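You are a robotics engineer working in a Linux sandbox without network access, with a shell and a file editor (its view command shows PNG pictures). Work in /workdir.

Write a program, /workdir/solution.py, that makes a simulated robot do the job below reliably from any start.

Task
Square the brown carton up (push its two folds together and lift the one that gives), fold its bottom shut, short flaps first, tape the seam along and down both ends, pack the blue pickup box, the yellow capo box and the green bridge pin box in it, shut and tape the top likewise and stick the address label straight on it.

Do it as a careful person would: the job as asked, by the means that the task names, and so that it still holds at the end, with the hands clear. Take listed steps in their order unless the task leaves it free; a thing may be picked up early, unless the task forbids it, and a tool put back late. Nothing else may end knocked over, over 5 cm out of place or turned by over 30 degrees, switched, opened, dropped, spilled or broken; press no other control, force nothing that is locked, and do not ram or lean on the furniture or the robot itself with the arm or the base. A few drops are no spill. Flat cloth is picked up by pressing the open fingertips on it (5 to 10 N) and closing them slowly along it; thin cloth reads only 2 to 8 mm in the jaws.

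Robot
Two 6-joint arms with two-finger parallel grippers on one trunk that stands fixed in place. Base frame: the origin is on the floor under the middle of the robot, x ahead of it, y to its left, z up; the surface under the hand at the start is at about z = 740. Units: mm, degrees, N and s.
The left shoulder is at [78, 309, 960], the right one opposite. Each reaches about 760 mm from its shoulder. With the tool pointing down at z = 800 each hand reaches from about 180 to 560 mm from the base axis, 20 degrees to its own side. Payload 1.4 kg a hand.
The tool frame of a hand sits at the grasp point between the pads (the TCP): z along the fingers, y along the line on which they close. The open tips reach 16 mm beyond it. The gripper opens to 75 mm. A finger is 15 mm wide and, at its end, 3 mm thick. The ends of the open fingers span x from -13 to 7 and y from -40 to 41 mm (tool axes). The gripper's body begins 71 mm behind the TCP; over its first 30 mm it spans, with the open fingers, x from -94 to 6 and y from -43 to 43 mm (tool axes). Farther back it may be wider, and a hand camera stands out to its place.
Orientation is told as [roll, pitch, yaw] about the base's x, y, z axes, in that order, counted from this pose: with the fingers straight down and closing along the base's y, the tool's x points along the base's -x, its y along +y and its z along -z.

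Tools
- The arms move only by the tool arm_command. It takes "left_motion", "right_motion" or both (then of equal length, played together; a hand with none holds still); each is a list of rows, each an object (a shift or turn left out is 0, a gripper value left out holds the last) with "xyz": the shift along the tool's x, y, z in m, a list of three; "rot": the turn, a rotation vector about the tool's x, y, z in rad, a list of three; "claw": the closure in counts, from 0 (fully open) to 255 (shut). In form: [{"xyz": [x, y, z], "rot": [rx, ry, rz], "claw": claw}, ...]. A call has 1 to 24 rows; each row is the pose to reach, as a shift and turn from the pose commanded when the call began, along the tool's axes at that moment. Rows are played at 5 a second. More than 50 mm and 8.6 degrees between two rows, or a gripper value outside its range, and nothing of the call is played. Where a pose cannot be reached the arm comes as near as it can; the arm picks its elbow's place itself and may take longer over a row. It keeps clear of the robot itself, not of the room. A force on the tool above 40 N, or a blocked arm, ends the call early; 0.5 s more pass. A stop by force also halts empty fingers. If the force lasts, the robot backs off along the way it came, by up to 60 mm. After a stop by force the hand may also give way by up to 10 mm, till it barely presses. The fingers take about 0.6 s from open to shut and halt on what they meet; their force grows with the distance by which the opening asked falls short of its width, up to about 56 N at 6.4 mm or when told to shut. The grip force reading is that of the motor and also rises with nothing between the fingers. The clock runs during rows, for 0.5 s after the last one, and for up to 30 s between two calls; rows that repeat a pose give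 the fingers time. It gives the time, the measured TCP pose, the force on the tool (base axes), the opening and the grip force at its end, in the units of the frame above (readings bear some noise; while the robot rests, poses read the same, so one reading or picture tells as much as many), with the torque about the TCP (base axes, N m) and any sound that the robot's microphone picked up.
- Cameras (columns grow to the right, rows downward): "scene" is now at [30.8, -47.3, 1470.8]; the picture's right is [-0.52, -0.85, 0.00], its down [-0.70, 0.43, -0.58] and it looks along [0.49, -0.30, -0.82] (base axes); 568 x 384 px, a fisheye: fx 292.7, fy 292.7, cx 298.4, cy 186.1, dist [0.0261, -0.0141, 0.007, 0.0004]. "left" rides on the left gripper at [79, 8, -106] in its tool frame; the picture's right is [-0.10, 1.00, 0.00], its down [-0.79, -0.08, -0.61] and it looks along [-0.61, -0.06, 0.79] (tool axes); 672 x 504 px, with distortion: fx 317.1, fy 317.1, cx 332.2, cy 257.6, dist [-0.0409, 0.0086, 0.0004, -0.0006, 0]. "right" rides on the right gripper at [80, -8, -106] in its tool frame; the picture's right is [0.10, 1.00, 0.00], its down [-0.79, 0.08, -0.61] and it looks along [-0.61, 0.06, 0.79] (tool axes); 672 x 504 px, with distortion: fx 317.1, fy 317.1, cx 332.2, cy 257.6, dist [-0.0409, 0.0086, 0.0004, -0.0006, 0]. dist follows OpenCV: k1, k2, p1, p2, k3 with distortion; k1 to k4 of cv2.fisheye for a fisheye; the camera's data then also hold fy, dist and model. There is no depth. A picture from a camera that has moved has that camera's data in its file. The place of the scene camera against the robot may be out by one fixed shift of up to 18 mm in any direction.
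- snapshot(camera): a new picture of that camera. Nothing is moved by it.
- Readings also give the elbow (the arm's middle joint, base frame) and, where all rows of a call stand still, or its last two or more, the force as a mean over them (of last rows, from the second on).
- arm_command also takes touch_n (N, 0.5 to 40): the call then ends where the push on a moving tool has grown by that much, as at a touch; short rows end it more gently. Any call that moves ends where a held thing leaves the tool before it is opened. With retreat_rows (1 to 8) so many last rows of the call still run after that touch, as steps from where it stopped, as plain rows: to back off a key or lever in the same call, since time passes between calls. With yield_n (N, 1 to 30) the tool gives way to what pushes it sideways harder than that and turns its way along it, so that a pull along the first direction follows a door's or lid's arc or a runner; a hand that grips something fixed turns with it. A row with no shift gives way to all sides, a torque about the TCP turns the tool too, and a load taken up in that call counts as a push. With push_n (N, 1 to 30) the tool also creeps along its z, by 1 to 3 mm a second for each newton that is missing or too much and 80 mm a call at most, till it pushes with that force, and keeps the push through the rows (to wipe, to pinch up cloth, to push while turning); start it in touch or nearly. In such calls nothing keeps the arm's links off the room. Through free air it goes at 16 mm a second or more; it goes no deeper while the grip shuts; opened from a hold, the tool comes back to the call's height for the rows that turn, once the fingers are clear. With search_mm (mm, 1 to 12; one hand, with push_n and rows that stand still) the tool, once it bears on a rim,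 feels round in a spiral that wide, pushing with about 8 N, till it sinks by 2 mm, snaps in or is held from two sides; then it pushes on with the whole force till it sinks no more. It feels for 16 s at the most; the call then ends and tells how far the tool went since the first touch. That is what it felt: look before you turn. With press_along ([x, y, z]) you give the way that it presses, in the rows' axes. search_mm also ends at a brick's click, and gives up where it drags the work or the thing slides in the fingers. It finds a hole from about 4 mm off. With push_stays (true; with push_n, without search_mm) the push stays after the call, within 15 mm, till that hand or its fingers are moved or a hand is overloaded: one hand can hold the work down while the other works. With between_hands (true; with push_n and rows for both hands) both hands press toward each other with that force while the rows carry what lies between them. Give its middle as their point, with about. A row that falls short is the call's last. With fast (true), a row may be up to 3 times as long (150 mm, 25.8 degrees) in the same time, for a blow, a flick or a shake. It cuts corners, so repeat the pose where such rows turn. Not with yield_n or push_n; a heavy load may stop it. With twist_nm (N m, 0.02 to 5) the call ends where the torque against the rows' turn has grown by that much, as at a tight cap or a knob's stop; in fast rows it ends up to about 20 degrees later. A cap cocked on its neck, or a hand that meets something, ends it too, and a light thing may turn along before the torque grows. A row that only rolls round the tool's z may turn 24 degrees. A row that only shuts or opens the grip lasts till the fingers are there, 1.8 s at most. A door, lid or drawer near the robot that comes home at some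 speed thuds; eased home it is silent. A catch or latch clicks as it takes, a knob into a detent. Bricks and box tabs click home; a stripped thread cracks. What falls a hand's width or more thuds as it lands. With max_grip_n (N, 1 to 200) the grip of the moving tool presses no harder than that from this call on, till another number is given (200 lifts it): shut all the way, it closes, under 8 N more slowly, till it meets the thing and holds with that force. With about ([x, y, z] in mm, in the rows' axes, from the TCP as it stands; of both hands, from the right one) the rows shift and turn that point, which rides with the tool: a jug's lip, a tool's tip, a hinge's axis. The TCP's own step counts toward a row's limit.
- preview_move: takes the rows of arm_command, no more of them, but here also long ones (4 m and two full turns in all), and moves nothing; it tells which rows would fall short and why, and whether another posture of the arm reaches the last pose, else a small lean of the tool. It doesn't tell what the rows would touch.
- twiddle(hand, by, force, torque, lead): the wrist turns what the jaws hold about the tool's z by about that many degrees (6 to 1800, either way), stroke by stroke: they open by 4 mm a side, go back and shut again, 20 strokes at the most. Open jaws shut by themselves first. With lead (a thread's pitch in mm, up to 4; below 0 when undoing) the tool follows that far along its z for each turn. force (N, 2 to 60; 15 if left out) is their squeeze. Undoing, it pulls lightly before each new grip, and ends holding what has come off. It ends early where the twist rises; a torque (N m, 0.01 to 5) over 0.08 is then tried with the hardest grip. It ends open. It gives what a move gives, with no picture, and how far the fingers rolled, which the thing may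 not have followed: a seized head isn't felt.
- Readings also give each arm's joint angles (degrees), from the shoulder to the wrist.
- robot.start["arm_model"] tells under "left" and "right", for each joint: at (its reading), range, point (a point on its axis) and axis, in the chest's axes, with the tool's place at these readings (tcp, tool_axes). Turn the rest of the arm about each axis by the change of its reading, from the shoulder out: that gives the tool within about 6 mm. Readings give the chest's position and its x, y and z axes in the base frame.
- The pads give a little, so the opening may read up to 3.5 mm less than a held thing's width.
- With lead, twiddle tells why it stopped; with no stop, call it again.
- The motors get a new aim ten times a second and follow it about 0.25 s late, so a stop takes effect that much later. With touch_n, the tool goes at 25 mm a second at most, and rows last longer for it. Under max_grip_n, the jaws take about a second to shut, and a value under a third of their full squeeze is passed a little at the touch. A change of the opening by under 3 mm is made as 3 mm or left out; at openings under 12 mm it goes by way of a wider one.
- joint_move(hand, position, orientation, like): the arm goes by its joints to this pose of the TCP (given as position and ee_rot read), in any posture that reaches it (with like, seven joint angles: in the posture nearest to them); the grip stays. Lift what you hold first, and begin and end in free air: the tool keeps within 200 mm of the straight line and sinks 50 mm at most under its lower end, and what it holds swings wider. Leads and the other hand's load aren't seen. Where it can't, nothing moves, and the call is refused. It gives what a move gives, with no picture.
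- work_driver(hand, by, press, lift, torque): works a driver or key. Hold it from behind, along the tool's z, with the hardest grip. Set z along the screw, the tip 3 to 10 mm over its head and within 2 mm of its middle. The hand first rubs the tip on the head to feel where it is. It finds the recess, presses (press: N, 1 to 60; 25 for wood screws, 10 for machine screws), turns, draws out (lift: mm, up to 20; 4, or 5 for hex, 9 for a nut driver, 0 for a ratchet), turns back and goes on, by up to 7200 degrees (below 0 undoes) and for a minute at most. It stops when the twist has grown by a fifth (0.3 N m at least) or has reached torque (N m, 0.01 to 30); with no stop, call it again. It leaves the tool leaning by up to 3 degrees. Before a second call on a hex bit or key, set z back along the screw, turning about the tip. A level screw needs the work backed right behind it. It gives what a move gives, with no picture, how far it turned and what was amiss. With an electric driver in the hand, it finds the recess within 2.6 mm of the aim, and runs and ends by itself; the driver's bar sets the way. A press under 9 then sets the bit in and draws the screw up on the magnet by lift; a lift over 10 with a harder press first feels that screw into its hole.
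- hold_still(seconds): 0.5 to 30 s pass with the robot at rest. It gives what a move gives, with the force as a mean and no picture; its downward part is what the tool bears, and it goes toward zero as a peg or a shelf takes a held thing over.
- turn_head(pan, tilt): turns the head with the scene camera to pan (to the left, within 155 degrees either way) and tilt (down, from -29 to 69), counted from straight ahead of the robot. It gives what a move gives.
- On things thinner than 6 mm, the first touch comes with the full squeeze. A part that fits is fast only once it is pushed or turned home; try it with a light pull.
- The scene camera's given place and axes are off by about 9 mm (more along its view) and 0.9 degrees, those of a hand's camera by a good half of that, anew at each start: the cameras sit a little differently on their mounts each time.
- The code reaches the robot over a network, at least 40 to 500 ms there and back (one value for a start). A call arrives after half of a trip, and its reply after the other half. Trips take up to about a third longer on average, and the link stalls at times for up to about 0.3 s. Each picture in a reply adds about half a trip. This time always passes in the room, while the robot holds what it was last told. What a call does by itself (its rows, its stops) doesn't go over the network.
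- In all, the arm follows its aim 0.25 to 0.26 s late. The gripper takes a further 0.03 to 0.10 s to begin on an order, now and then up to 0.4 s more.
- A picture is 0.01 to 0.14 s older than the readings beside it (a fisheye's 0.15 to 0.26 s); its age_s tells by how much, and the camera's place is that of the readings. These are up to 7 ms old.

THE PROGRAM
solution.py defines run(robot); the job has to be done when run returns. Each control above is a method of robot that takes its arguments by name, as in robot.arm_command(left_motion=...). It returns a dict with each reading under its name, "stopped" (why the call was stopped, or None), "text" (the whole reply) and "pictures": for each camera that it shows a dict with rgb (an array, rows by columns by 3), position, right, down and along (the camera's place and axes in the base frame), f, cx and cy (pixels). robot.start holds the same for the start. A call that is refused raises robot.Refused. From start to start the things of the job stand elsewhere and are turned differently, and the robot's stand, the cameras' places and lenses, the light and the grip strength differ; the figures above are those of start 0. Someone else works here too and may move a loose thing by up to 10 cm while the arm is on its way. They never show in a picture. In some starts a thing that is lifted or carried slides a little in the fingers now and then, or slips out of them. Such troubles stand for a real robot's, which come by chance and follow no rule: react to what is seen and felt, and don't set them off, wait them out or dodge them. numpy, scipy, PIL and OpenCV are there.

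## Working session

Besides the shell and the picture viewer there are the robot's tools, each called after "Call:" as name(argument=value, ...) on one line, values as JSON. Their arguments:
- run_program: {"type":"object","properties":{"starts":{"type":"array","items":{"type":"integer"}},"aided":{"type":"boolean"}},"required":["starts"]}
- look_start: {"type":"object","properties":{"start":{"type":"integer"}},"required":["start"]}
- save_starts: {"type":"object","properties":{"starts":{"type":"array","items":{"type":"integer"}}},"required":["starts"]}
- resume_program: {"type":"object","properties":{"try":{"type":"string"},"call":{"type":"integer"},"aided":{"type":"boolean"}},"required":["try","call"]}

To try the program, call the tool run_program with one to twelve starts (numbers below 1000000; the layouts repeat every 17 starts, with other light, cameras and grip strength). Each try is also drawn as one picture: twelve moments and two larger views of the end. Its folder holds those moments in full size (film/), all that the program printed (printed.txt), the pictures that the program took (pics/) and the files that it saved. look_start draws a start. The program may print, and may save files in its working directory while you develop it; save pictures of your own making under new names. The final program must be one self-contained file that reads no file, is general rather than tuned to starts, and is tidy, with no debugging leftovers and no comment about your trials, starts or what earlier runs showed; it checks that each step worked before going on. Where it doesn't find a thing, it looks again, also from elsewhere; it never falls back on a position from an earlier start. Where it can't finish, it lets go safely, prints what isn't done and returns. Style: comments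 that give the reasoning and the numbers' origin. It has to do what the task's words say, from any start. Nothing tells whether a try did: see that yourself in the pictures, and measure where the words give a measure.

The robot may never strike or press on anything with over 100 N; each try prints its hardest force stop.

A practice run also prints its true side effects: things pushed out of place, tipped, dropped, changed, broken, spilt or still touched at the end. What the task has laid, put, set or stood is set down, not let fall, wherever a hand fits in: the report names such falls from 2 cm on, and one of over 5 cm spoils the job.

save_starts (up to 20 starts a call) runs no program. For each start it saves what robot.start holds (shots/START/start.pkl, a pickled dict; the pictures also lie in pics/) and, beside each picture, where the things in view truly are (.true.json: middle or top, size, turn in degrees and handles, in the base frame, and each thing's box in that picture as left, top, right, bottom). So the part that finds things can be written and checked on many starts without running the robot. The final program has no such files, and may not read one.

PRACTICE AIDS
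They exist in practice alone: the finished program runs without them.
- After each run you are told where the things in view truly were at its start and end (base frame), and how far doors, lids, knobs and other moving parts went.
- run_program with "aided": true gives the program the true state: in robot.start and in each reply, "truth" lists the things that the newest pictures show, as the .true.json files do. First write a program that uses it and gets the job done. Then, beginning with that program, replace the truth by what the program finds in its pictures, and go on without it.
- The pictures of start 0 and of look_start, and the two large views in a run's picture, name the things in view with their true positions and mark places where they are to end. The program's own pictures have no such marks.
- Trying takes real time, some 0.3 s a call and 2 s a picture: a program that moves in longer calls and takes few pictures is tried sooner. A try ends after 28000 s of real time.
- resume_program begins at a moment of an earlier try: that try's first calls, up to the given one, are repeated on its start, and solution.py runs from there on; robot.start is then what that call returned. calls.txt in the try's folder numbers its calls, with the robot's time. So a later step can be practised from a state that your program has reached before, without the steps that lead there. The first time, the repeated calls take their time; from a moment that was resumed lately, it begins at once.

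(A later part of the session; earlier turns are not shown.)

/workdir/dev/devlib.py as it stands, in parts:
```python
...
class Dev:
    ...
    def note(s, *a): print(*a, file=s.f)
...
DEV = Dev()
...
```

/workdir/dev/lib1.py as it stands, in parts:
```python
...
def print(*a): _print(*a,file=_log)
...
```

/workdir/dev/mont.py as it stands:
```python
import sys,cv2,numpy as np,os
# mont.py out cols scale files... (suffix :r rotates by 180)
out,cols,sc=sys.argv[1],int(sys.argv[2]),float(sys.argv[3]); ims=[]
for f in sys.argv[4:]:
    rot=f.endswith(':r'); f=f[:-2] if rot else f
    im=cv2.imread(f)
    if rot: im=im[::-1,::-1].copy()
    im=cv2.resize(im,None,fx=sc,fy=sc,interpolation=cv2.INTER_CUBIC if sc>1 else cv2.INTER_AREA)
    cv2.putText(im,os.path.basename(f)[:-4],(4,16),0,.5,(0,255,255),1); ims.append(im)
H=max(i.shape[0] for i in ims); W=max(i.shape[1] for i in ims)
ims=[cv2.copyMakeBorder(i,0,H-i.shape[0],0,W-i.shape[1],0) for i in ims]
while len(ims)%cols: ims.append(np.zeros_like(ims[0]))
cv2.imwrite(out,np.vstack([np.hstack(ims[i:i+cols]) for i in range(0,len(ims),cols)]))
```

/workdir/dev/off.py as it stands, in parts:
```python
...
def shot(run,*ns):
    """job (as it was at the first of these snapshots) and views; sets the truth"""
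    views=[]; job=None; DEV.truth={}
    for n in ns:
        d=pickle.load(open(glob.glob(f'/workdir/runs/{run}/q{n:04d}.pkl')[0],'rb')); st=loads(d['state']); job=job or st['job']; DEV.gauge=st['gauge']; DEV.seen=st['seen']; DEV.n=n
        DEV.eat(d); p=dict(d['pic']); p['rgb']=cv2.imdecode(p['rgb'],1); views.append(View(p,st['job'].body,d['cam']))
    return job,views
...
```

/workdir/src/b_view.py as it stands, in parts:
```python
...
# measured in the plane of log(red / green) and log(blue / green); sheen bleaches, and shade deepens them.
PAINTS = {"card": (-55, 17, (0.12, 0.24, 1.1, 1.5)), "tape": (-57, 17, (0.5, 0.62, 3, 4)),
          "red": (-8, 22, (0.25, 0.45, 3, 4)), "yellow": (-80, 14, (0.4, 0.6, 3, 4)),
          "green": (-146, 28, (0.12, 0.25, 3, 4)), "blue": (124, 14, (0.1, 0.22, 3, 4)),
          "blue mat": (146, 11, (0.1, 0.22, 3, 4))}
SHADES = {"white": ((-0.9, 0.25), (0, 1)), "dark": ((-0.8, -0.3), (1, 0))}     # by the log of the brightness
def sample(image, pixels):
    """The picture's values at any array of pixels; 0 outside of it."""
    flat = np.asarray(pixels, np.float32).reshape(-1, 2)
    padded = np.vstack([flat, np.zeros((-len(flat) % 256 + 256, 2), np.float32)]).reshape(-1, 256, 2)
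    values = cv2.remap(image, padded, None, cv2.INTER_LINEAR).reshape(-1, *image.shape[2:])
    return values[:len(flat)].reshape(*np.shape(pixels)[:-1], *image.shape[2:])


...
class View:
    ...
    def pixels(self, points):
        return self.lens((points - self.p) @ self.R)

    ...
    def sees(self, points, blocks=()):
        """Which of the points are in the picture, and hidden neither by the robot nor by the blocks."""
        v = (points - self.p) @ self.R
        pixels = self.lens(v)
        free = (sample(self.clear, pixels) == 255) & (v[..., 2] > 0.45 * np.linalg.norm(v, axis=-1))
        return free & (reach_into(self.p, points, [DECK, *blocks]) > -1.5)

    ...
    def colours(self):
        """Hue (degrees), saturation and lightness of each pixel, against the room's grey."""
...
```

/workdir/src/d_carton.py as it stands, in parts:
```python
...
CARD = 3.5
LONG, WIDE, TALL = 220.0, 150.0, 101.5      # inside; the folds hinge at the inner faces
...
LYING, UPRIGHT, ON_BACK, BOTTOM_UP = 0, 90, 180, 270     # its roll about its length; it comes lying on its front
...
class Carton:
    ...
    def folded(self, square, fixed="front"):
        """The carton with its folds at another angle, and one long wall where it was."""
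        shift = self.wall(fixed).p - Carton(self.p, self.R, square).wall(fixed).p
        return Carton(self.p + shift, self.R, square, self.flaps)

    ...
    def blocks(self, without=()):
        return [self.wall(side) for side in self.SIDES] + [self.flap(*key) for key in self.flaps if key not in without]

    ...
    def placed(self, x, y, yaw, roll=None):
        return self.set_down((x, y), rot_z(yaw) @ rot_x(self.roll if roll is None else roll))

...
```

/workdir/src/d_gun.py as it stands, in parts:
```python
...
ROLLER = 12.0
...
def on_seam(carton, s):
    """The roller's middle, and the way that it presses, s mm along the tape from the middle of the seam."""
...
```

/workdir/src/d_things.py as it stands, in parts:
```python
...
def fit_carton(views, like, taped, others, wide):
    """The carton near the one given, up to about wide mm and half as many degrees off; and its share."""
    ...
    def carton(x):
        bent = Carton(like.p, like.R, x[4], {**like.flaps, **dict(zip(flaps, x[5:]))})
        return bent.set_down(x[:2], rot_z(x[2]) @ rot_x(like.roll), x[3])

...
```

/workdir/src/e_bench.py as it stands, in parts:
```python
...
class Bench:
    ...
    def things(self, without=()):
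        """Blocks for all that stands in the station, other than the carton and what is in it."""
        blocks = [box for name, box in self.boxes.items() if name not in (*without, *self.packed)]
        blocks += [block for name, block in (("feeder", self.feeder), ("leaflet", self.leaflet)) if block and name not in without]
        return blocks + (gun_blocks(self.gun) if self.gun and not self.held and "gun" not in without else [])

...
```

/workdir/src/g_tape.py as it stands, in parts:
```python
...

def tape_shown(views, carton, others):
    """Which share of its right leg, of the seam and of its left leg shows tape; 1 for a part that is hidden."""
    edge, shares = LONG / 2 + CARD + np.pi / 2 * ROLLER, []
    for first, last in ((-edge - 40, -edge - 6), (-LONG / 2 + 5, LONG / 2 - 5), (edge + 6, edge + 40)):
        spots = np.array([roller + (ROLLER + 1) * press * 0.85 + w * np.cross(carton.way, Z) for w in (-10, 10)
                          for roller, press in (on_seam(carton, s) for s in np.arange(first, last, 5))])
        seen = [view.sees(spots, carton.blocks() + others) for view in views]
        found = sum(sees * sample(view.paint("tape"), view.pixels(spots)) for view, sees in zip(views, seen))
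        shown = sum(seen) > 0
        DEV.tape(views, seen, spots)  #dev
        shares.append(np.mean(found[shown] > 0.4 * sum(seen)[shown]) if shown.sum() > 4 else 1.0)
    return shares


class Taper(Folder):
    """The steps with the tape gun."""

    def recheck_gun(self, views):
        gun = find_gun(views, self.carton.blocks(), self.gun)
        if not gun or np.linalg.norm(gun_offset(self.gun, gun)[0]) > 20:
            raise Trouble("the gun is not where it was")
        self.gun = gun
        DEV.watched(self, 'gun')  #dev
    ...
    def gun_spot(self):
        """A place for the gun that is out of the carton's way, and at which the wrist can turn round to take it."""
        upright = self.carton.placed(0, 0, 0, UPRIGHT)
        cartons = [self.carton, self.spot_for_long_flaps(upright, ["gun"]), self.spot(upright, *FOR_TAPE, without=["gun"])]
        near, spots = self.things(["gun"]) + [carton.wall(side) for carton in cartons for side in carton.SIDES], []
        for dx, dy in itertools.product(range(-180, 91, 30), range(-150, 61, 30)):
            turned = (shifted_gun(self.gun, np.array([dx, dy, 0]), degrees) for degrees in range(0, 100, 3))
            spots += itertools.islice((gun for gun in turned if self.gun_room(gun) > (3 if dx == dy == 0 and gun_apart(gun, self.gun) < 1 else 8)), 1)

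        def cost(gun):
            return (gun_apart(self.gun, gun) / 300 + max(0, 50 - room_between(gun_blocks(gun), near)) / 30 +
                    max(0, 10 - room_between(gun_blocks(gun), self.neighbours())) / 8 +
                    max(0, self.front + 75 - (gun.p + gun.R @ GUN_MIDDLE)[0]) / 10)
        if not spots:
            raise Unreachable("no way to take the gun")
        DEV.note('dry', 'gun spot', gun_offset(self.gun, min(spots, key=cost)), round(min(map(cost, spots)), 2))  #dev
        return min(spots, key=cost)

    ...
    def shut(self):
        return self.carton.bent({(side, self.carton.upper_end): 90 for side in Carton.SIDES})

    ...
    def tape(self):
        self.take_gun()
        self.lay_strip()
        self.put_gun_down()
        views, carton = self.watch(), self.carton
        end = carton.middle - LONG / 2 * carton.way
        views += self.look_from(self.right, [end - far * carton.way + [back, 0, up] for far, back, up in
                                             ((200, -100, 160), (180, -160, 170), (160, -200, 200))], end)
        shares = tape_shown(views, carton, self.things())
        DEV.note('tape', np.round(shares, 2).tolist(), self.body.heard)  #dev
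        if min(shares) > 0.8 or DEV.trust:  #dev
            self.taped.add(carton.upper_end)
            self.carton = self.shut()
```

```bash
cd /workdir; cat src/h_pack.py; cat dev/devlib.py dev/b.py dev/l.sh
```

```text
# ------------------------------------------------------ packing and labelling

# Each box's place: how far behind the seam it is set down, and how high above the table. The hand gets
# into the carton only near its middle, and the short flaps need 6 cm at each end to be bent over. So
# the blue box is then shoved to the near wall, and the green one goes on the yellow one.
BERTHS = {"blue pickup box": (4, 7), "yellow capo box": (16, 7), "green bridge pin box": (16, 35)}


def taking(box, pitch, roll, flip, along=0):
    """The pose at which a hand holds a box across its width, by its upper 13 mm, so far toward the camera's side."""
    return tip_at(box.at(-along * cosd(flip), z=box.half[2] - 13), box.R @ rot_z(flip) @ rpy(roll, pitch, 0))


def box_balls(box, tool):
    """Balls round a box, in the frame of the tool that holds it."""
    inner = np.array(list(itertools.product((-1, 0, 1), (-1, 1), (-1, 1)))) * (box.half - 8)
    return np.column_stack([(box.p + inner @ box.R.T - tool.p) @ tool.R, np.full(len(inner), 10)])


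def shows_inside(views, carton, name):
    """Whether a box's colour shows on a patch of the carton's floor as large as half of its smallest side."""
    cells = np.stack(np.mgrid[-105:106:5, -25:-24, -70:71:5], -1).reshape(-1, 3) @ carton.R.T + carton.middle
    area = max(25 * (view.sees(cells, carton.blocks()) * sample(view.paint(name.split()[0]), view.pixels(cells))).sum() for view in views)
    DEV.note('inside', name, round(area))  #dev
    return area > np.prod(BOXES[name][1:]) / 2


class Packer(Taper):
    """The steps with the boxes and the label."""

    def pick(self, arm, name, how):
        def recheck(views):
            box = find_box(views, name, self.carton.blocks() + self.things([name]), self.boxes[name])
            if not box or np.linalg.norm(box.p - self.boxes[name].p) > 20 or abs(box.half - self.boxes[name].half).any():
                raise Trouble(f"the {name} is not where it was")
            self.boxes[name] = box
            DEV.watched(self, name)  #dev

        self.approach(lambda: {arm: taking(self.boxes[name], *how).shifted(55 * Z)}, {arm: OPEN}, recheck)
        box = self.boxes[name]
        take = taking(box, *how)
        self.body.move({arm: take}, speed=60)
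        self.seize(arm, name, 2 * box.half[1] - 6, 2 * box.half[1] + 4, max_grip_n=30)
        del self.boxes[name]
        arm.load, self.carried = box_balls(box, take), (name, box, take)
        self.body.move({arm: take.shifted(55 * Z)}, speed=80)

    def put(self, arm, pose, up):
        """Sets down the box in a hand that is at pose + up, and goes back there."""
        body, (name, box, take) = self.body, self.carried
        body.move({arm: pose.shifted(up * 14 / up[2])}, speed=70)
        body.settle(arm)
        body.move({arm: pose.shifted(-2 * Z)}, speed=25)
        DEV.note('down', arm.pose.p - arm.goal.p)  #dev
        turned, arm.load = pose.R @ take.R.T, None
        self.boxes[name] = Block(pose.p + turned @ (box.p - take.p), rot_z(yaw_of(turned @ box.R)), 2 * box.half)
        body.grip({arm: 2 * box.half[1] + 7}, max_grip_n=200)
        body.move({arm: pose.shifted(up)}, speed=80)

    def relay(self, name):
        """Moves a box to where the right hand can take it from straight above."""
        box, spots = self.boxes[name], []
        around = self.around(without=[name])
        for x, y, yaw in itertools.product(range(250, 490, 30), range(-90, 151, 30), (0, 45, 90, 135)):
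            spot = Block([x, y, box.p[2]], rot_z(yaw), 2 * box.half)
            if x > self.front + 55 and around.gaps(spot.p + np.linspace(-1, 1, 5)[:, None] * spot.R[:, 0] * spot.half[0])[1:].min() > 55:
                spots.append((np.hypot(x - 330, y) / 300, spot))
        spots = [(cost, spot) for cost, spot in sorted(spots, key=lambda s: s[0]) if max(
            ease(self.shape(self.right, OPEN), [(taking(spot, 8, 0, flip, 12).shifted(up * Z), around) for up in (0, 55)])
            for flip in (0, 180)) > 0.7][:24]
        options = []
        for arm in self.body.arms:
            shape = self.shape(arm, OPEN)
            for how in itertools.product(range(-60, 61, 10), (0, 12, -12, 24, -24), (0, 180)):
                stations = [(taking(box, *how).shifted(up * Z), around) for up in (0, 55)]
                if ease(shape, stations, 0) > 0:
                    for (cost, spot), turned in itertools.product(spots, (0, 180)):
                        put = taking(spot, how[0], 0, how[2] + turned)
                        options.append((cost + abs(how[0]) / 100 + abs(how[1]) / 25, shape,
                                        [(put.shifted(up * Z), around) for up in (0, 55)] + stations, (arm, how, put)))
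        arm, how, put = best_of(options, "fetch the " + name)
        DEV.note('dry', arm.name, how, put.p)  #dev
        self.pick(arm, name, how)
        self.travel({arm: put.shifted(55 * Z)})
        self.put(arm, put, 55 * Z)

    def pack(self, name):
        """Sets a box down in the carton, lengthwise and midway between its ends; or first fetches it.

        The hand is nearly as long and as wide as the carton. Leaning a little toward the robot, it keeps
        its wrist off the far flap.
        """
        if name not in self.boxes:
            raise Trouble(f"the {name} is not to be seen")
        arm, box, (lane, floor) = self.right, self.boxes[name], BERTHS[name]

        def berth(how, lean, sense):
            """The hand's pose with the box in place, and the way up from there."""
            way, far, tilt = self.carton.way, np.cross(self.carton.way, Z), turn(-lean * self.carton.way)
            edge = self.carton.middle + (lane - box.half[1]) * far + (floor - FACE) * Z
            tilted = Block(edge + tilt @ (box.half[1] * far + box.half[2] * Z), tilt @ axes(Z, sense * way), 2 * box.half)
            return taking(tilted, *how), (TALL + FLAP + 25 - floor) * Z + (1.4 * lean - lane) * far

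        shape, around, inside, options = self.shape(arm, 2 * box.half[1] + 7), self.around(without=[name]), Obstacles(self.carton.blocks()), []
        for pitch, flip, lean, along, sense in itertools.product((8, 0), (0, 180), (3, 7, 11), (0, 3, -3), (1, -1)):
            how = (pitch, 0, flip, 2 * pitch - 4 + along)
            put, up = berth(how, lean, sense)
            options.append((lean / 100 + abs(along) / 50, shape, [(taking(box, *how).shifted(h * Z), around) for h in (0, 55)] +
                            [(put.shifted(t * up), inside) for t in (0, 1, 0.3, 0.6)], (how, lean, sense)))
        try:
            way = best_of(options, "pack the " + name, -0.25)
        except Unreachable:
            return self.relay(name)
        self.pick(arm, name, way[0])
        self.approach(lambda: {arm: Pose.shifted(*berth(*way))}, None)
        self.put(arm, *berth(*way))
        self.packed.append(name)
        if name == next(iter(BERTHS)):
            self.shove(name)
        if not shows_inside(self.glance(arm), self.carton, name):
            self.packed.remove(name)
        DEV.watched(self, name)  #dev

    def shove(self, name):
        """Pushes a box that the right hand has just set down against the carton's near wall."""
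        body, arm, carton, box = self.body, self.right, self.carton, self.boxes[name]
        far, camera = np.cross(carton.way, Z), carton.way * np.sign(carton.way @ arm.goal.R[:, 0])

        def tips(w, up, lean):
            return tip_at(carton.middle + w * far - 4 * camera + (box.p[2] + box.half[2] + up - carton.middle[2]) * Z, leaning(far, lean, camera))

        behind, end = (box.p - carton.middle) @ far + box.half[1] + 17, 2 * box.half[1] - WIDE / 2 + 9
        body.move({arm: tips(20, 110, 8)}, speed=80, widths={arm: 0})
        body.move({arm: [tips(behind, 15, 15), tips(behind, -12, 15)]}, speed=60)
        body.move({arm: tips(end, -12, 3).pushing(-0.7 * far)}, speed=40)
        body.settle(arm, within=3)
        body.move({arm: [tips(end + 8, 10, 3), tips(0, 160, 3)]}, speed=80)

    # ---------------------------------------------------------------- the label

    def stick_label(self):
        """Pulls the label off its feeder by the free end, and lays it along the seam, where the right hand presses it on."""
        body, left, right = self.body, self.left, self.right
        if not self.label:
            raise Trouble("the label is not to be seen")

        def pinch(spot, along, heading, dip, flip):
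            """The left hand's pose on a label that runs along this way from the spot."""
            across = unit(np.cross(along, Z))
            R = np.column_stack([across, along, np.cross(across, along)]) @ rot_z(heading)
            return tip_at(spot, axes(cosd(dip) * R[:, 1] - sind(dip) * R[:, 2], flip * R[:, 0]))

        def grasp(depth, up, *how):
            return pinch(self.label.at(y=depth - self.label.half[1], z=up), self.label.R[:, 1], *how)

        def lay(s, up, tilt, *how):
            way = self.carton.way
            return pinch(self.carton.middle + s * way + (FACE + up) * Z, -cosd(tilt) * way - sind(tilt) * Z, *how)

        def dab(s, up, force, lean, heading, spin):
            way = self.carton.way
            spot = self.carton.middle + s * way + (FACE + up) * Z
            return touching(spot, -Z, leaning(rot_z(heading) @ way, lean, -way) @ rot_z(spin)).pushing(-force * Z, spot)

        def press(s):
            body.move({right: [Pose(right.goal.p + 14 * Z * right.goal.force.any(), right.goal.R), dab(s, 14, 0, *how)]}, speed=60)
            body.move({right: [dab(s, 0, 0, *how), dab(s, 0, 6, *how)]}, speed=20)

        def recheck(views):
            label = find_label(views, self.carton.blocks(), self.label)
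            if not label or np.linalg.norm(label.p - self.label.p) > 20:
                raise Trouble("the label is not where it was")
            self.label = label
            DEV.watched(self, 'label')  #dev

        shape, around, options = self.shape(left, 26), self.around(), []
        for hold in itertools.product((0, 12, -12, 24, -24, 36, -36), (12, 20, 28), (1, -1)):
            options.append((abs(hold[0]) / 60 + hold[1] / 50, shape, [(grasp(*step, *hold), around) for step in ((14, 0), (-30, 0), (-75, 30))] +
                            [(lay(43, up, tilt, *hold), Obstacles([])) for up, tilt in ((10, 15), (110, -2))], hold))
        hold = best_of(options, "take the label")
        shape, around = self.shape(right, 0), self.around(other=(self.shape(left, 26), lay(43, 12, 15, *hold), lay(43, 110, -2, *hold)))
        how = best_of([(abs(how[0] - 25) / 100 + abs(how[1]) / 200, shape,
                        [(dab(*step, *how), around) for step in ((-120, 70, 0), (-40, 0, 6), (0, 0, 6))], how)
                       for how in itertools.product((15, 25, 35, 45), range(-90, 31, 30), range(-180, 180, 45))], "press the label on")
        self.travel({right: dab(-120, 70, 0, *how)}, {right: 0})
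        self.approach(lambda: {left: grasp(-30, 0, *hold)}, {left: 26}, recheck)
        body.move({left: grasp(14, 0, *hold)}, speed=40)
        body.settle(left)
        body.grip({left: 0})
        body.move({left: [grasp(depth, up, *hold) for depth, up in ((0, 4), (-30, 12), (-75, 30))]}, speed=30)
        # The label droops by 28 degrees; the hand dips with it as it sinks, so that the free end touches first.
        left.load = np.array([[0, 0, TIP + 50, 30], [0, 0, TIP + 90, 45.0]])
        self.approach(lambda: {left: lay(43, 110, -2, *hold)}, None, lambda views: self.recheck_carton(views, False))
        self.label = left.load = None
        DEV.in_hand(self, 'label')  #dev
        for up, tilt in ((70, 3), (45, 8), (25, 12), (13, 15)):
            body.move({left: lay(43, up, tilt, *hold)}, speed=25)
            body.settle(left)
        body.move({right: dab(-40, 40, 0, *how)}, speed=60)
        press(-40)
        press(-12)
        body.grip({left: 12})
        body.move({left: [lay(80, 16, 15, *hold), lay(130, 60, 15, *hold)]}, speed=25)
        self.travel({left: lookout(left)}, exact=False)
        for s in (10, 30, 48):
            press(s)
        body.move({right: [Pose(right.goal.p, right.goal.R), dab(30, 70, 0, *how)]}, speed=60)
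        self.labelled = True


import os, time, warnings, base64, traceback
warnings.simplefilter('ignore')
np.set_printoptions(precision=1, suppress=True, linewidth=200)
def I(v): return '[' + ' '.join(f'{x:.0f}' for x in np.round(v) + 0) + ']'
def brief(m, flaps=True):
    return f"{I(m.middle)} y{yaw_of(m.R):.0f} r{m.roll} sq{m.square:.0f} " + ' '.join(f"{k[0][0].upper()}{'BT'[k[1] > 0]}{v:.0f}" for k, v in m.flaps.items() if abs(v) > 2.5 and flaps)
class Dev:
    """development hooks: logging, state saving for resume"""
    trust = True
    def __init__(s):
        s.f = open('log.txt', 'w', buffering=1) if os.path.exists('.link') else None
        s.tr = open('trace.txt', 'w', buffering=1) if s.f else None
        s.n = 0; s.truth = {}; s.states = {}; s.t0 = time.time(); s.gauge = None; s.job = None; s.seen = None; s.stop_at = None; s.aided = False; s.want = False
    def note(s, *a): print(*a, file=s.f)
    def hook(s, robot):
        dev = s
        class Proxy:
            start = robot.start; Refused = robot.Refused
            def __getattr__(p, name):
                def g(**kw):
                    dev.n += 1; r = getattr(robot, name)(**kw); dev.eat(r); return r
                return g
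        s.eat(robot.start); return Proxy()
    def eat(s, r):
        for t in r.get('truth') or []: s.truth[t['name']] = dict(t, n=s.n); s.aided = True
    def moved(s, b, paths):
        r = b.reply
        if s.f: print(s.n, *[f"{a.name[0]} tip {I(a.goal.p + TIP * a.goal.R[:, 2])} err {I(a.pose.p + TIP * a.pose.R[:, 2] - a.goal.p - TIP * a.goal.R[:, 2])} {a.pose.apart(a.goal)[1]:.0f}d want {I(a.goal.force)} F {I(a.force_at(a.pose.p + TIP * a.pose.R[:, 2]))} w{a.width:.0f} |" for a in paths], file=s.tr)
        if r['stopped']: s.note(s.n, 'STOP', r['stopped'][:110])
        extra = [l for l in r['text'].split('\n') if any(w in l for w in ('thud', 'short', 'clear of', 'snap'))]
        if extra: s.note(s.n, 'TEXT', extra)
    def pack(s, job):
        b = job.body; robot, reply = b.robot, b.reply; b.robot = None; b.reply = {k: v for k, v in reply.items() if k not in ('pictures', 'truth')}
        try: return dumps(dict(job=job, gauge=s.gauge, seen=s.seen))
        finally: b.robot, b.reply = robot, reply
    def step(s, job, name):
        s.note(f'== {s.n} {name} #{job.tries[name]} ({time.time() - s.t0:.0f} s)')
        job.tries[name] -= 1; s.states[s.n] = (name, s.pack(job)); job.tries[name] += 1
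        if s.f: pickle.dump(s.states, open('states.pkl', 'wb'))
        if s.stop_at and s.stop_at(job, name): raise SystemExit
    def looked(s, b, cam, r):
        c = r['pictures'][cam]; k = 1 if cam == 'scene' else -1
        cv2.imwrite(f'v{s.n:04d}{cam[0]}.jpg', c['rgb'][::k, ::k, ::-1], [1, 90])
        d = dict(c); d['rgb'] = cv2.imencode('.png', c['rgb'])[1]
        pickle.dump(dict(n=s.n, cam=cam, pic=d, truth=r.get('truth'), state=s.pack(s.job)), open(f'q{s.n:04d}.pkl', 'wb'))
    def chose(s, what, e, score):
        if e == -np.inf: return s.note('choose', what, 'NONE')
        shape, st, ans = s.best; txt = ''
        if e < 0.3:
            k = int(np.argmin([ease(shape, [x]) for x in st])); txt = f'station {k}/{len(st)} ' + why(st[k][1], shape, st[k][0])
        s.note('choose', what, round(e, 2), [x for x in ans if np.isscalar(x)] if isinstance(ans, tuple) else ans, txt)
    def surveyed(s, job, error):
        s.note('survey dz', error[2].round(1), 'front', job.front, 'border', job.border, 'leaflet', I(job.leaflet.p), 'gun', job.gun and I(job.gun.p), 'label', job.label and I(job.label.p), list(job.boxes))
        if not s.aided: return
        pairs = [(b.p, s.truth[k]['centre']) for k, b in job.boxes.items() if k in s.truth] + [(job.carton.wall('front').p, s.truth['brown carton']['centre'])]
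        if job.gun and 'red tape gun' in s.truth: pairs.append((job.gun.p + job.gun.R @ [-141.5, 50.3, 1], s.truth['red tape gun']['centre']))
        a, t = np.array(pairs, float).transpose(1, 0, 2); a0, t0 = a.mean(0), t.mean(0); a, t = a - a0, t - t0
        R = rot_z(atan2d((t[:, 0] * a[:, 1] - t[:, 1] * a[:, 0]).sum(), (t[:, :2] * a[:, :2]).sum())); s.gauge = (R, (a0 - R @ t0) * [1, 1, 0])
        s.note('gauge', (a0 - t0).round(1), round(yaw_of(R), 2), 'res', abs(a - t @ R.T).max(0).round(1))
    def at(s, p): return s.gauge[0] @ np.array(p, float) + s.gauge[1]
    def true_carton(s, like):
        """the carton as the truth has it, in the calibration's frame"""
        fresh = {k[13:]: t for k, t in s.truth.items() if k.startswith('brown carton') and t['n'] >= s.n - 2}
        if len(fresh) < 3: return None
        old = s.seen or like
        a = next((t['now'] if k != 'back wall' else 180 - t['now'] for k, t in fresh.items() if k.endswith('wall')), old.square)
        flaps = {**old.flaps, **{(k.split()[0], 1 if 'top' in k else -1): t['now'] for k, t in fresh.items() if k.endswith('flap')}}
        def res(x, R):
            m = Carton(x[:3], turn(x[3:]) @ R, a, flaps)
            r = [(m.wall(k.split()[0] if k else 'front') if not k.endswith('flap') else m.flap(k.split()[0], 1 if 'top' in k else -1)).p - s.at(t['centre']) for k, t in fresh.items() if k != 'inside']
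            return np.r_[np.ravel(r), x[3:] * 1e-3]
        f, R = min(((least_squares(res, np.r_[c.p, 0, 0, 0], args=(c.R,)), c.R) for c in (like, old)), key=lambda r: r[0].cost)
        m = s.seen = Carton(f.x[:3], turn(f.x[3:]) @ R, a, flaps); m.fresh = [k for k in fresh if k.endswith('flap')]; return m
    def watched(s, job, what, arm=None):
        if arm: return s.note('     ', s.n, what, *[f'{a.name[0]} err {I(a.pose.p - a.goal.p)} F {I(a.force_at(a.pose.p + TIP * a.pose.R[:, 2]))}' for a in job.body.arms if a is arm or a.goal.force.any()])
        c = job.carton; txt = ''
        if s.gauge:
            def off(name, p):
                t = s.truth.get(name); return I(p - s.at(t['centre'])) if t and t['n'] >= s.n - 2 else None
            if what in ('watch', 'close'):
                m = s.true_carton(c)
                if m:
                    bad = [f"{k[0][0].upper()}{'BT'[k[1] > 0]}{v:.0f}" for k, v in m.flaps.items() if abs(v - c.flaps[k]) > 5 and f"{k[0]} {'top' if k[1] > 0 else 'bottom'} flap" in m.fresh]
                    txt = f'| err {I(c.middle - m.middle)} {I(turn_of(c.R @ m.R.T))} sq{c.square - m.square:.0f} ' + ('TRUE ' + ' '.join(bad) if bad else '')
            elif what == 'gun': txt = f"gun err {off('red tape gun', job.gun.p + job.gun.R @ [-141.5, 50.3, 1])}"
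            elif what == 'label': txt = f"label err {off('address label', job.label.p)}"
            elif what in job.boxes:
                t = s.truth.get(what); txt = f'err {off(what, job.boxes[what].p)}'
                if what in job.packed and t: txt += f" in carton {I((s.at(t['centre']) - c.middle) @ c.R)} yaw {t['yaw'] - yaw_of(c.R):.0f} tilt {t['tilt']} age {s.n - t['n']}"
        s.note('  ', s.n, what, brief(c) if what in ('watch', 'close') else '', txt)
    def rolled(s, job, step):
        R = job.right; e = (R.pose.p + R.pose.R @ job.held.p - R.goal.p - R.goal.R @ job.held.p); w = job.carton.way
        s.note('     ', s.n, 'roll', I(step), 'err', I([e @ w, e @ np.cross(w, Z), e[2]]), 'w', R.width, 'L', I(job.left.pose.p - job.left.goal.p), len(job.body.heard))
    def in_hand(s, job, what):
        job.glance(job.right) if what != 'label' else job.glance(job.left, job.right)
        t = s.truth.get('red tape gun'); R = job.right.pose
        if what == 'label' or not s.gauge or not t or t['n'] < s.n - 1: return s.note('  ', s.n, 'in hand', what, s.truth.get('address label') if what == 'label' else '')
        G = Pose(R.p + R.R @ job.held.p, R.R @ job.held.R)
        s.note('  ', s.n, 'in hand', what, 'centre', I((s.at(t['centre']) - G.p) @ G.R - [-141.5, 50.3, 1]), 'handle', I((s.at(t['handles'][0]) - G.p) @ G.R - [-235, 32, 1]), 'tilt', t['tilt'], round(np.degrees(np.arccos(G.R[2, 2]))), 'w', job.right.width)
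    def tape(s, views, seen, spots):
        for v, k in zip(views, seen):
            if k.sum() > 4: s.note('      tape', v.name, k.sum(), 'hue sat light', [np.percentile(sample(c.astype(np.float32), v.pixels(spots[k])), (10, 50, 90)).round(2).tolist() for c in v.colours[:2]])
def dumps(o):
    import io
    class P(pickle.Pickler):
        def reducer_override(p, x):
            if type(x).__name__ in ('Job', 'Body', 'Arm', 'Pose', 'Block', 'Carton'): return dict, (), None, None, iter([('__class', type(x).__name__), *x.__dict__.items()])
            return NotImplemented
    f = io.BytesIO(); P(f).dump(o); return f.getvalue()
def loads(b):
    done = {}
    def conv(x):
        if id(x) in done: return done[id(x)]
        if isinstance(x, dict) and '__class' in x:
            o = done[id(x)] = object.__new__(globals()[x['__class']]); o.__dict__.update({k: conv(v) for k, v in x.items() if k != '__class'}); return o
        if type(x) is dict: return {k: conv(v) for k, v in x.items()}
        if type(x) in (list, tuple): return type(x)(map(conv, x))
        return x
    raw = pickle.loads(b); return conv(raw)
def why(obs,shape,pose):
    points, radii, want = shape.spheres(pose)
    gap = obs.gaps(points)-radii-want
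    b,k=np.unravel_index(gap.argmin(),gap.shape)
    o=f'room {shape.arm.room(pose):.0f} q{I(shape.arm.joints_for(pose))} gap {gap.min():.0f} to {b} {I(obs.p[b])} by {I(shape.balls[k]) if k<len(shape.balls) else k-len(shape.balls)}'
    told=shape.spheres(pose,True)[0]; deck=(obs.gaps(told,slice(1,2))[0]-10-radii).min()
    if deck<5: o+=f' deck {deck:.0f}'
    if obs.other:
        for t in (False,True):
            p=shape.spheres(pose,t)[0]; m,r,_=obs.other[t]; d=cdist(p,m)-r-radii[:,None]
            if t: d=np.where(np.maximum(radii[:,None],r)>34,d-40,999)
            o+=f' other{int(t)} {d.min():.0f}'
    return o
def overlay(scale=2, most=3, pad=25):
    """crops of the last fit: green = matched, red = not; big = rim"""
    outlines, own, ok, sd = DEV.fitted; ims = []; k = 0; order = np.argsort([-len(o.block) for o in outlines])[:most]
    for i, o in enumerate(outlines):
        good = ok[k:k + len(o.block)]; k += len(o.block)
        if i not in order: continue
        lo = np.maximum(o.pixels.min(0) - pad, 0).astype(int); hi = (o.pixels.max(0) + pad).astype(int)
        im = o.view.rgb[lo[1]:hi[1], lo[0]:hi[0]]; s = min(440 / im.shape[1], 330 / im.shape[0]); im = cv2.resize(im, None, fx=s, fy=s, interpolation=cv2.INTER_CUBIC)
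        for p, g, r in zip((o.pixels - lo + .5) * s - .5, good, o.rim): cv2.circle(im, tuple((p * 16).astype(int)), 24 if r else 10, (0, 255, 0) if g else (255, 0, 0), -1, cv2.LINE_AA, 4)
        if o.view.arm: im = im[::-1, ::-1]
        t = np.zeros((330, 440, 3), np.uint8); t[:im.shape[0], :im.shape[1]] = im[:330, :440]; ims.append(t)
    return np.hstack(ims + [np.zeros((330, 440, 3), np.uint8)] * (most - len(ims)))[..., ::-1]
RESUME = None
DEV = Dev()
def dev_job(robot):
    robot = DEV.hook(robot)
    if RESUME:
        d = loads(base64.b64decode(RESUME[1])); job = DEV.job = d['job']; DEV.n, DEV.gauge, DEV.seen = RESUME[0], d['gauge'], d['seen']
        job.body.robot = robot; job.body.take(robot.start)
    else:
        job = DEV.job = Job(robot); job.survey()
    return job
def dev_run(robot, stop_at=None):
    DEV.stop_at = stop_at
    try:
        job = dev_job(robot); left = job.work(); DEV.note('END', left, DEV.n, round(time.time() - DEV.t0), 'clock', job.body.reply['clock']); print('END', left)
        t = DEV.truth.get('address label')
        if t and DEV.gauge: DEV.note('label', I((DEV.at(t['centre']) - job.carton.middle) @ job.carton.R), 'yaw', t['yaw'] - yaw_of(job.carton.R), t['tilt'], t['size'])
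    except SystemExit: DEV.note('END stop')
    except Exception: DEV.note('END crash', traceback.format_exc()); print('crash')
# b.py [run call] [< experiment] : build solution.py from src/*.py + dev hooks + the experiment on stdin (default: the whole job)
import sys,pickle,glob,base64
lib=''.join(open(f).read() for f in sorted(glob.glob('/workdir/src/*.py')))+open('/workdir/dev/devlib.py').read()
if len(sys.argv)>2:
    h=pickle.load(open(glob.glob(f'/workdir/runs/{sys.argv[1]}/states.pkl')[0],'rb')); n=int(sys.argv[2])
    lib=lib.replace('RESUME = None',f'RESUME = ({n}, {base64.b64encode(h[n][1])!r})')
exp='' if sys.stdin.isatty() else sys.stdin.read()
open('/workdir/solution.py','w').write(lib+(exp or 'def run(robot): dev_run(robot)\n'))
#!/bin/bash
# l.sh run [width] : compact log
cut -c1-${2:-190} /workdir/runs/$1*/log.txt | sed 's/; the commanded pose.*//; s/\[ */[/g; s/  */ /g' | grep -v '^route [a-z]* 0.0\|^box\|^gun \[\|^label \[[-0-9]*\.\|^carton\|^calib\|^leaflet\|^recheck 0.[7-9]\|^recheck 1\|^pinned\|^seize flap 2\|^choose .* \(1.0\|0.[3-9]\)'
```

```bash
cd /workdir; cat tmp/t2.py dev/off.py tmp/dry.py dev/dryall.sh; ls runs/091_start2 | tr '\n' ' ' | cut -c1-900
```

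```text
from off import *
job,views=shot('091_start2',441,442,443,445)
c=job.shut(); c,s=fit_carton(views,c,{-1},job.things(),6); print(brief(c),s)
edge=LONG/2+CARD+np.pi/2*ROLLER
S=np.r_[np.arange(-edge-70,-edge,7),np.arange(-100,101,40),np.arange(edge+7,edge+71,7)]
print('s    ',I(np.where(abs(S)>edge,abs(S)-edge,S)))
line=np.array([r+(ROLLER-1)*p for r,p in (on_seam(c,s) for s in S)]); far=np.cross(c.way,Z)
for v in views:
    pts=line[:,None]+np.array([-50,-10,10,50])[:,None]*far
    seen=v.sees(pts,c.blocks()+job.things()); sat=sample(v.colours[1].astype(np.float32),v.pixels(pts))
    print(v.name,' '.join(f'{100*(a[1:3].mean()/a[[0,3]].mean()):.0f}' if k.all() else '.' for a,k in zip(sat,seen)), 'card',np.median(sat[:,[0,3]][seen[:,[0,3]]]).round(2))
# offline helper: from off import *  (library + loaders of saved pictures)
import glob,sys
exec(''.join(open(f).read() for f in sorted(glob.glob('/workdir/src/*.py')))+open('/workdir/dev/devlib.py').read())
class Fake:
    def __init__(s,reply): s.start=dict(reply,text='')
def recs(run): return [pickle.load(open(f,'rb')) for f in sorted(glob.glob(f'/workdir/runs/{run}/p[0-9]*.pkl'))]
def view_of(d,b=None,cal=False):
    b=b or Body(Fake(d['reply'])); b.take(dict(d['reply'],text=''))
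    if cal:
        for a,c in zip(b.arms,d['cal'][0]): a.offset,a.shift,a.camera=c
        b.head=d['cal'][1]
    p=dict(d['pic']); p['rgb']=cv2.imdecode(p['rgb'],1); return View(p,b,d['cam'])
def shot(run,*ns):
    """job (as it was at the first of these snapshots) and views; sets the truth"""
    views=[]; job=None; DEV.truth={}
    for n in ns:
        d=pickle.load(open(glob.glob(f'/workdir/runs/{run}/q{n:04d}.pkl')[0],'rb')); st=loads(d['state']); job=job or st['job']; DEV.gauge=st['gauge']; DEV.seen=st['seen']; DEV.n=n
        DEV.eat(d); p=dict(d['pic']); p['rgb']=cv2.imdecode(p['rgb'],1); views.append(View(p,st['job'].body,d['cam']))
    return job,views
class Dry:
    """a robot that goes exactly where it is told"""
    class Refused(Exception): pass
    def __init__(s,reply):
        s.start=s.r=dict(reply,stopped=None,text='',pictures={}); s.rows=0
        s.pose={h:Pose(reply[h+'_position'],rpy(*reply[h+'_ee_rot'])) for h in('left','right')}
    def arm_command(s,**k):
        s.r=dict(s.r)
        for h in s.pose:
            if h+'_motion' in k:
                m=k[h+'_motion'][-1]; n=len(k[h+'_motion'])
                if 'claw' in m: s.r[h+'_grip_width']=75*(1-m['claw']/255)
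        s.rows+=n; return s.r
def survey(n): return f'030_start{n}' if n in (0,1,2,3,4,5,10,11) else f'064_start{n}'
def layout(n): return pickle.load(open(f'/workdir/runs/{survey(n)}/truth.pkl','rb'))
_cal={}
def surveyed(n):
    """body and calibrated survey views of layout n"""
    if not _cal: [_cal.update(pickle.load(open(f'/workdir/tmp/cal{k}.pkl','rb'))) for k in (0,1)]
    rs=recs(survey(n)); b=Body(Fake(rs[0]['reply'])); views=[view_of(dict(d,cal=_cal[n]['cal']),b,True) for d in rs]
    for v,(p,R) in zip(views,_cal[n]['poses']): v.p,v.R=p,R
    return b,views,_cal[n]['spots']
def make_dry(job):
    """turns a job into one with an ideal robot and ideal sight"""
    job.body.robot=Dry(job.body.reply); job.body.adrift=False
    def moved(b,paths):
        for a in b.arms: a.q=a.joints_for(a.goal)
    def watch(thoroughly=False):
        job.travel({a:lookout(a) for a in job.body.arms},exact=False); job.expected=None; return []
    def seize(arm,what,least,most,**o): job.body.grip({arm:(least+most)/2})
    def approach(poses,widths,recheck=None): job.travel(poses(),widths,exact=False)
    DEV.moved=moved; job.watch=watch; job.seize=seize; job.approach=approach; job.glance=lambda *a:[]; job.body.look=lambda c:None; job.body.settle=lambda *a,**k:None
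    DEV.in_hand=DEV.watched=DEV.rolled=lambda *a:None; DEV.pack=lambda j:None
    globals().update(tape_shown=lambda *a:[1],shows_inside=lambda *a:True)
    return job
# dry run of the whole job on layouts; draws tmp/plan{n}.png
from off import *
def draw(im,blocks,col,th=1):
    for b in blocks:
        P=b.skin()[:,:2]; cv2.polylines(im,[cv2.convexHull(np.c_[(400-P[:,1])*.36,(820-P[:,0])*.36].astype(np.int32))],True,col,th,cv2.LINE_AA)
for n in map(int,sys.argv[1:]):
    job=make_dry(loads(open(f'/workdir/tmp/job{n}.pkl','rb').read())['job'])
    f=open(f'/workdir/tmp/dry{n}.txt','w',buffering=1); DEV.note=lambda *a:print(*a,file=f)
    t0=DEV.t0=time.time(); DEV.states={}; im=np.full((260,430,3),255,np.uint8); cv2.putText(im,str(n),(4,250),0,.7,(0,0,0),2)
    draw(im,job.things()+job.neighbours()[:2]+[Block([job.front+280,job.border-408,0],np.eye(3),[560,816,1])],(0,0,0)); draw(im,job.carton.blocks(),(190,190,190))
    def step(j,name):
        DEV.note(f'== {name} #{j.tries[name]} ({time.time()-t0:.0f} s) {brief(j.carton,False)}')
        col=next((c for k,c in (('fold the left b',(0,160,0)),('fold the back',(255,0,0)),('tape the',(0,0,255)),('stand',(0,160,255))) if name.startswith(k)),None)
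        if col: draw(im,[j.carton.wall(s) for s in Carton.SIDES],col)
        if 'tape the' in name: draw(im,gun_blocks(j.gun),(200,0,200))
        if j.tries[name]>2: raise SystemExit
    DEV.step=step
    try: r=job.work()
    except SystemExit: r='stuck'
    except Exception: r='crash'; DEV.note(traceback.format_exc())
    DEV.note('END',r,job.body.robot.rows); print(n,r,round(time.time()-t0),job.body.robot.rows,flush=True); cv2.imwrite(f'/workdir/tmp/plan{n}.png',im)
export OMP_NUM_THREADS=1 OPENBLAS_NUM_THREADS=1; cd /workdir
(timeout 570 dev/py tmp/dry.py 0 1 2 3 4 5 6 7 16 > tmp/d0.txt 2>&1 & timeout 570 dev/py tmp/dry.py 8 9 10 11 12 13 14 15 > tmp/d1.txt 2>&1; wait); cat tmp/d0.txt tmp/d1.txt | grep -v letting | paste -s -d,
for n in $(seq 0 16); do grep -B1 TROUBLE tmp/dry$n.txt | grep -v '^--' | head -2 | sed "s/^/$n: /" | cut -c1-200; done
calls.txt film film.png log.txt pics printed.txt q0003.pkl q0005.pkl q0007.pkl q0009.pkl q0011.pkl q0013.pkl q0015.pkl q0017.pkl q0019.pkl q0021.pkl q0025.pkl q0027.pkl q0029.pkl q0031.pkl q0033.pkl q0035.pkl q0037.pkl q0039.pkl q0041.pkl q0046.pkl q0047.pkl q0048.pkl q0053.pkl q0054.pkl q0055.pkl q0075.pkl q0076.pkl q0077.pkl q0081.pkl q0082.pkl q0097.pkl q0098.pkl q0099.pkl q0101.pkl q0102.pkl q0118.pkl q0119.pkl q0120.pkl q0122.pkl q0123.pkl q0133.pkl q0134.pkl q0148.pkl q0149.pkl q0150.pkl q0152.pkl q0153.pkl q0161.pkl q0162.pkl q0181.pkl q0182.pkl q0183.pkl q0185.pkl q0186.pkl q0202.pkl q0203.pkl q0204.pkl q0206.pkl q0207.pkl q0223.pkl q0224.pkl q0225.pkl q0227.pkl q0228.pkl q0242.pkl q0243.pkl q0244.pkl q0246.pkl q0247.pkl q0264.pkl q0265.pkl q0266.pkl q0269.pkl q0270.pkl q0271.pkl q0280.pkl q0281.pkl q0282.pkl q0285.pkl q0286.pkl q0287.pkl q0299.pkl q0300.pkl q0301.pkl q0304.pkl q
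```

```bash
cd /workdir; cp -r src bak/src_092pre; python3 - <<'E'
import re
def sub(f,a,b,n=1):
    s=open(f).read(); assert s.count(a)>=1,(f,a); open(f,'w').write(s.replace(a,b,n))
s=open('src/g_tape.py').read()
i=s.index('def tape_shown'); j=s.index('class Taper')
s=s[:i]+'''def tape_shown(views, carton, others):
    """Which share of its right leg, of the seam and of its left leg shows tape; 1 for a part that is hidden.

    The tape has the hue of the bare card beside it, but about twice its saturation.
    """
    edge, shares = LONG / 2 + CARD + np.pi / 2 * ROLLER, []
    for first, last in ((-edge - 32, -edge - 5), (-LONG / 2 + 5, LONG / 2 - 5), (edge + 6, edge + 33)):
        line = np.array([roller + (ROLLER - 1) * press for roller, press in (on_seam(carton, s) for s in np.arange(first, last, 5))])
        spots = line[:, None] + np.array([-10, 10, -50, 50])[:, None] * np.cross(carton.way, Z)
        shown, taped = np.zeros((2, len(line), 2), bool)
        for view in views:
            seen, saturation = view.sees(spots, carton.blocks() + others), sample(view.colours[1], view.pixels(spots))
            if seen[:, 2:].sum() > 3:
                shown |= seen[:, :2]
                taped |= seen[:, :2] & (saturation[:, :2] > 1.4 * np.median(saturation[:, 2:][seen[:, 2:]]))
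        shares.append(taped[shown].mean() if shown.sum() > 4 else 1.0)
        DEV.note('      tape', shown.sum(), taped.sum())  #dev
    return shares


'''+s[j:]
open('src/g_tape.py','w').write(s)
sub('src/g_tape.py','''        shares = tape_shown(views, carton, self.things())
        DEV.note('tape', np.round(shares, 2).tolist(), self.body.heard)  #dev
        if min(shares) > 0.8 or DEV.trust:  #dev
            self.taped.add(carton.upper_end)
''','''        shares = tape_shown(views, self.shut(), self.things())
        DEV.note('tape', np.round(shares, 2).tolist(), collections.Counter(self.body.heard))  #dev
        if min(shares) > 0.7 and min(carton.flaps[side, carton.upper_end] for side in ("front", "back")) > 70:
            self.taped.add(carton.upper_end)
''')
sub('src/g_tape.py','upright = self.carton.placed(0, 0, 0, UPRIGHT)','upright = self.carton.folded(90).placed(0, 0, 0, UPRIGHT)')
sub('src/b_view.py','''PAINTS = {"card": (-55, 17, (0.12, 0.24, 1.1, 1.5)), "tape": (-57, 17, (0.5, 0.62, 3, 4)),
          "red": (-8, 22, (0.25, 0.45, 3, 4)), "yellow": (-80, 14, (0.4, 0.6, 3, 4)),
          "green": (-146, 28, (0.12, 0.25, 3, 4)), "blue": (124, 14, (0.1, 0.22, 3, 4)),
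          "blue mat": (146, 11, (0.1, 0.22, 3, 4))}''','''PAINTS = {"card": (-55, 17, (0.12, 0.24, 1.1, 1.5)), "red": (-8, 22, (0.25, 0.45, 3, 4)),
          "yellow": (-80, 14, (0.4, 0.6, 3, 4)), "green": (-146, 28, (0.12, 0.25, 3, 4)),
          "blue": (124, 14, (0.1, 0.22, 3, 4)), "blue mat": (146, 11, (0.1, 0.22, 3, 4))}''')
s=open('dev/devlib.py').read()
i=s.index('    def tape(s, views'); j=s.index('def dumps')
open('dev/devlib.py','w').write((s[:i]+s[j:]).replace('    trust = True\n',''))
sub('dev/l.sh',"grep -v '","grep -v '^dry spot\\|^dry gun spot\\|")
E
grep -n "== \|inside\|pickup" runs/091_start2/log.txt | tail -22 | cut -c1-170; ls runs/091_start2 | grep 'v05' | tr '\n' ' '
cat > tmp/t3.py <<'E'
from off import *
job,views=shot('091_start2',441,442,443,445)
c=job.shut(); c,s=fit_carton(views,c,{-1},job.things(),6); print(tape_shown(views,c,job.things()), views[0].colours[1].dtype)
job,views=shot('091_start2',354,355,356)
print(tape_shown(views,job.shut(),job.things()))
E
dev/py tmp/t3.py
```

```text
435:seize blue pickup box 51.9 28.5
440:box blue pickup box [100.  52.  36.] [370.3  -0.5   1.    1.5] 0.95
446:== 524 pack the blue pickup box #2 (631 s)
447:choose pack the blue pickup box -0.07 [3, 1] station 4/6 room 40 q[21 27 102 48 91 -75] gap -4 to 12 [345 -227 881] by [-80 62 -62 0]
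449:box blue pickup box [100.  52.  36.] [372.2   0.7   0.4   0.3] 0.94
450:   527 blue pickup box  err [2 -1 0]
451:seize blue pickup box 51.7 31.1
456:inside blue pickup box 3652
457:   553 blue pickup box  err [37 0 3] in carton [-1 -29 34] yaw 1 tilt 0 age 0
465:== 557 pack the yellow capo box #1 (662 s)
482:== 585 pack the yellow capo box #2 (685 s)
505:== 615 pack the yellow capo box #3 (710 s)
516:inside yellow capo box 5092
525:== 654 pack the green bridge pin box #1 (747 s)
541:== 681 pack the green bridge pin box #2 (769 s)
551:inside green bridge pin box 3109
561:== 710 fold the right top flap #1 (800 s)
587:== 747 fold the left top flap #1 (851 s)
614:== 778 crease the left top flap #1 (899 s)
628:== 796 crease the left top flap #2 (918 s)
642:== 810 crease the left top flap #3 (935 s)
656:== 825 crease the left top flap #4 (951 s)
v0522s.jpg v0523l.jpg v0524r.jpg v0526s.jpg v0527r.jpg v0533s.jpg v0534r.jpg v0552s.jpg v0553r.jpg v0555s.jpg v0556l.jpg v0557r.jpg v0559s.jpg v0560l.jpg v0583s.jpg v0584l.jpg v0585r.jpg v0588s.jpg v0589r.jpg       tape 12 0
      tape 84 84
      tape 12 12
[np.float64(0.0), np.float64(1.0), np.float64(1.0)] float32
      tape 0 0
      tape 84 4
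      tape 12 0
[1.0, np.float64(0.047619047619047616), np.float64(0.0)]
```

```bash
cd /workdir; dev/py tmp/t2.py; python3 dev/mont.py tmp/m.png 2 0.8 runs/091_start2/v0445r.jpg runs/091_start2/v0553r.jpg
```

```text
[445 -203 867] y-50 r270 sq88 FB90 RB90 BB90 BT-3 LB90 0.7185354691075515
s     [70 63 56 49 42 35 28 21 14 7 -100 -60 -20 20 60 100 7 14 21 28 35 42 49 56 63 70]
scene . . . . . . . . . . 267 259 259 262 265 273 236 230 227 225 227 220 197 154 116 103 card 0.34
left . . . . . . . . . . 224 213 220 229 236 244 303 292 308 299 301 294 293 138 99 99 card 0.33
right . . . . . . . . . . 209 210 209 206 205 . . . . . . . . . . . card 0.31
right . . . . . . . . . . 183 . . . . . . . . . . . . . . . card 0.38
```

View /workdir/tmp/m.png

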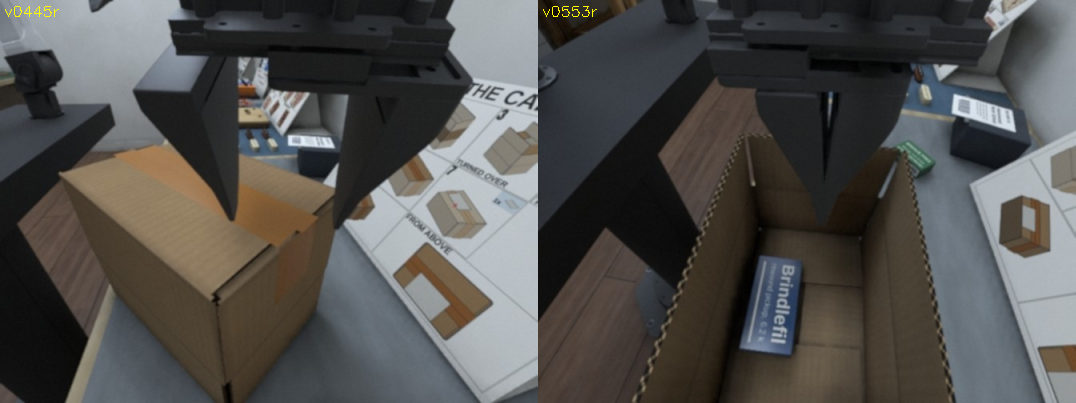

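```bash
cd /workdir; cat > tmp/t3.py <<'E'
from off import *
job,views=shot('091_start2',441,442,443,445)
c=job.shut(); c,s=fit_carton(views,c,{-1},job.things(),6); v=views[3]
edge=LONG/2+CARD+np.pi/2*ROLLER
np.set_printoptions(precision=2)
line=np.array([r+(ROLLER-1)*p for r,p in (on_seam(c,s) for s in np.arange(-edge-65,-edge,10))]); far=np.cross(c.way,Z)
pts=line[:,None]+np.arange(-60,61,10)[:,None]*far
print(v.p-c.middle, (v.p-c.middle)@c.way)
print(v.sees(pts,c.blocks()+job.things()).astype(int)); print(sample(v.colours[1],v.pixels(pts)))
E
dev/py tmp/t3.py
```

```text
[  18.74 -219.9   168.26] -180.0639343137652
[[1 1 1 1 1 1 1 1 1 1 1 0 0]
 [1 1 1 1 1 1 1 1 1 1 1 0 0]
 [1 1 1 1 1 1 1 1 1 1 1 0 0]
 [1 1 1 1 1 1 1 1 1 1 1 0 0]
 [1 1 1 1 1 1 1 1 1 1 1 0 0]
 [1 1 1 1 1 1 1 1 1 1 1 0 0]
 [1 1 1 1 1 1 1 1 1 1 1 0 0]]
[[0.37 0.38 0.38 0.39 0.38 0.4  0.4  0.4  0.42 0.4  0.4  0.39 0.4 ]
 [0.39 0.4  0.41 0.4  0.59 0.52 0.5  0.47 0.46 0.4  0.4  0.4  0.4 ]
 [0.39 0.39 0.39 0.39 0.6  0.52 0.5  0.47 0.45 0.41 0.4  0.4  0.4 ]
 [0.4  0.4  0.39 0.39 0.55 0.51 0.49 0.46 0.43 0.41 0.41 0.4  0.4 ]
 [0.4  0.4  0.39 0.39 0.55 0.5  0.47 0.45 0.43 0.41 0.41 0.39 0.33]
 [0.4  0.39 0.38 0.4  0.53 0.49 0.46 0.45 0.46 0.41 0.39 0.38 0.2 ]
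 [0.37 0.37 0.38 0.37 0.53 0.49 0.45 0.53 0.58 0.39 0.32 0.31 0.14]]
```

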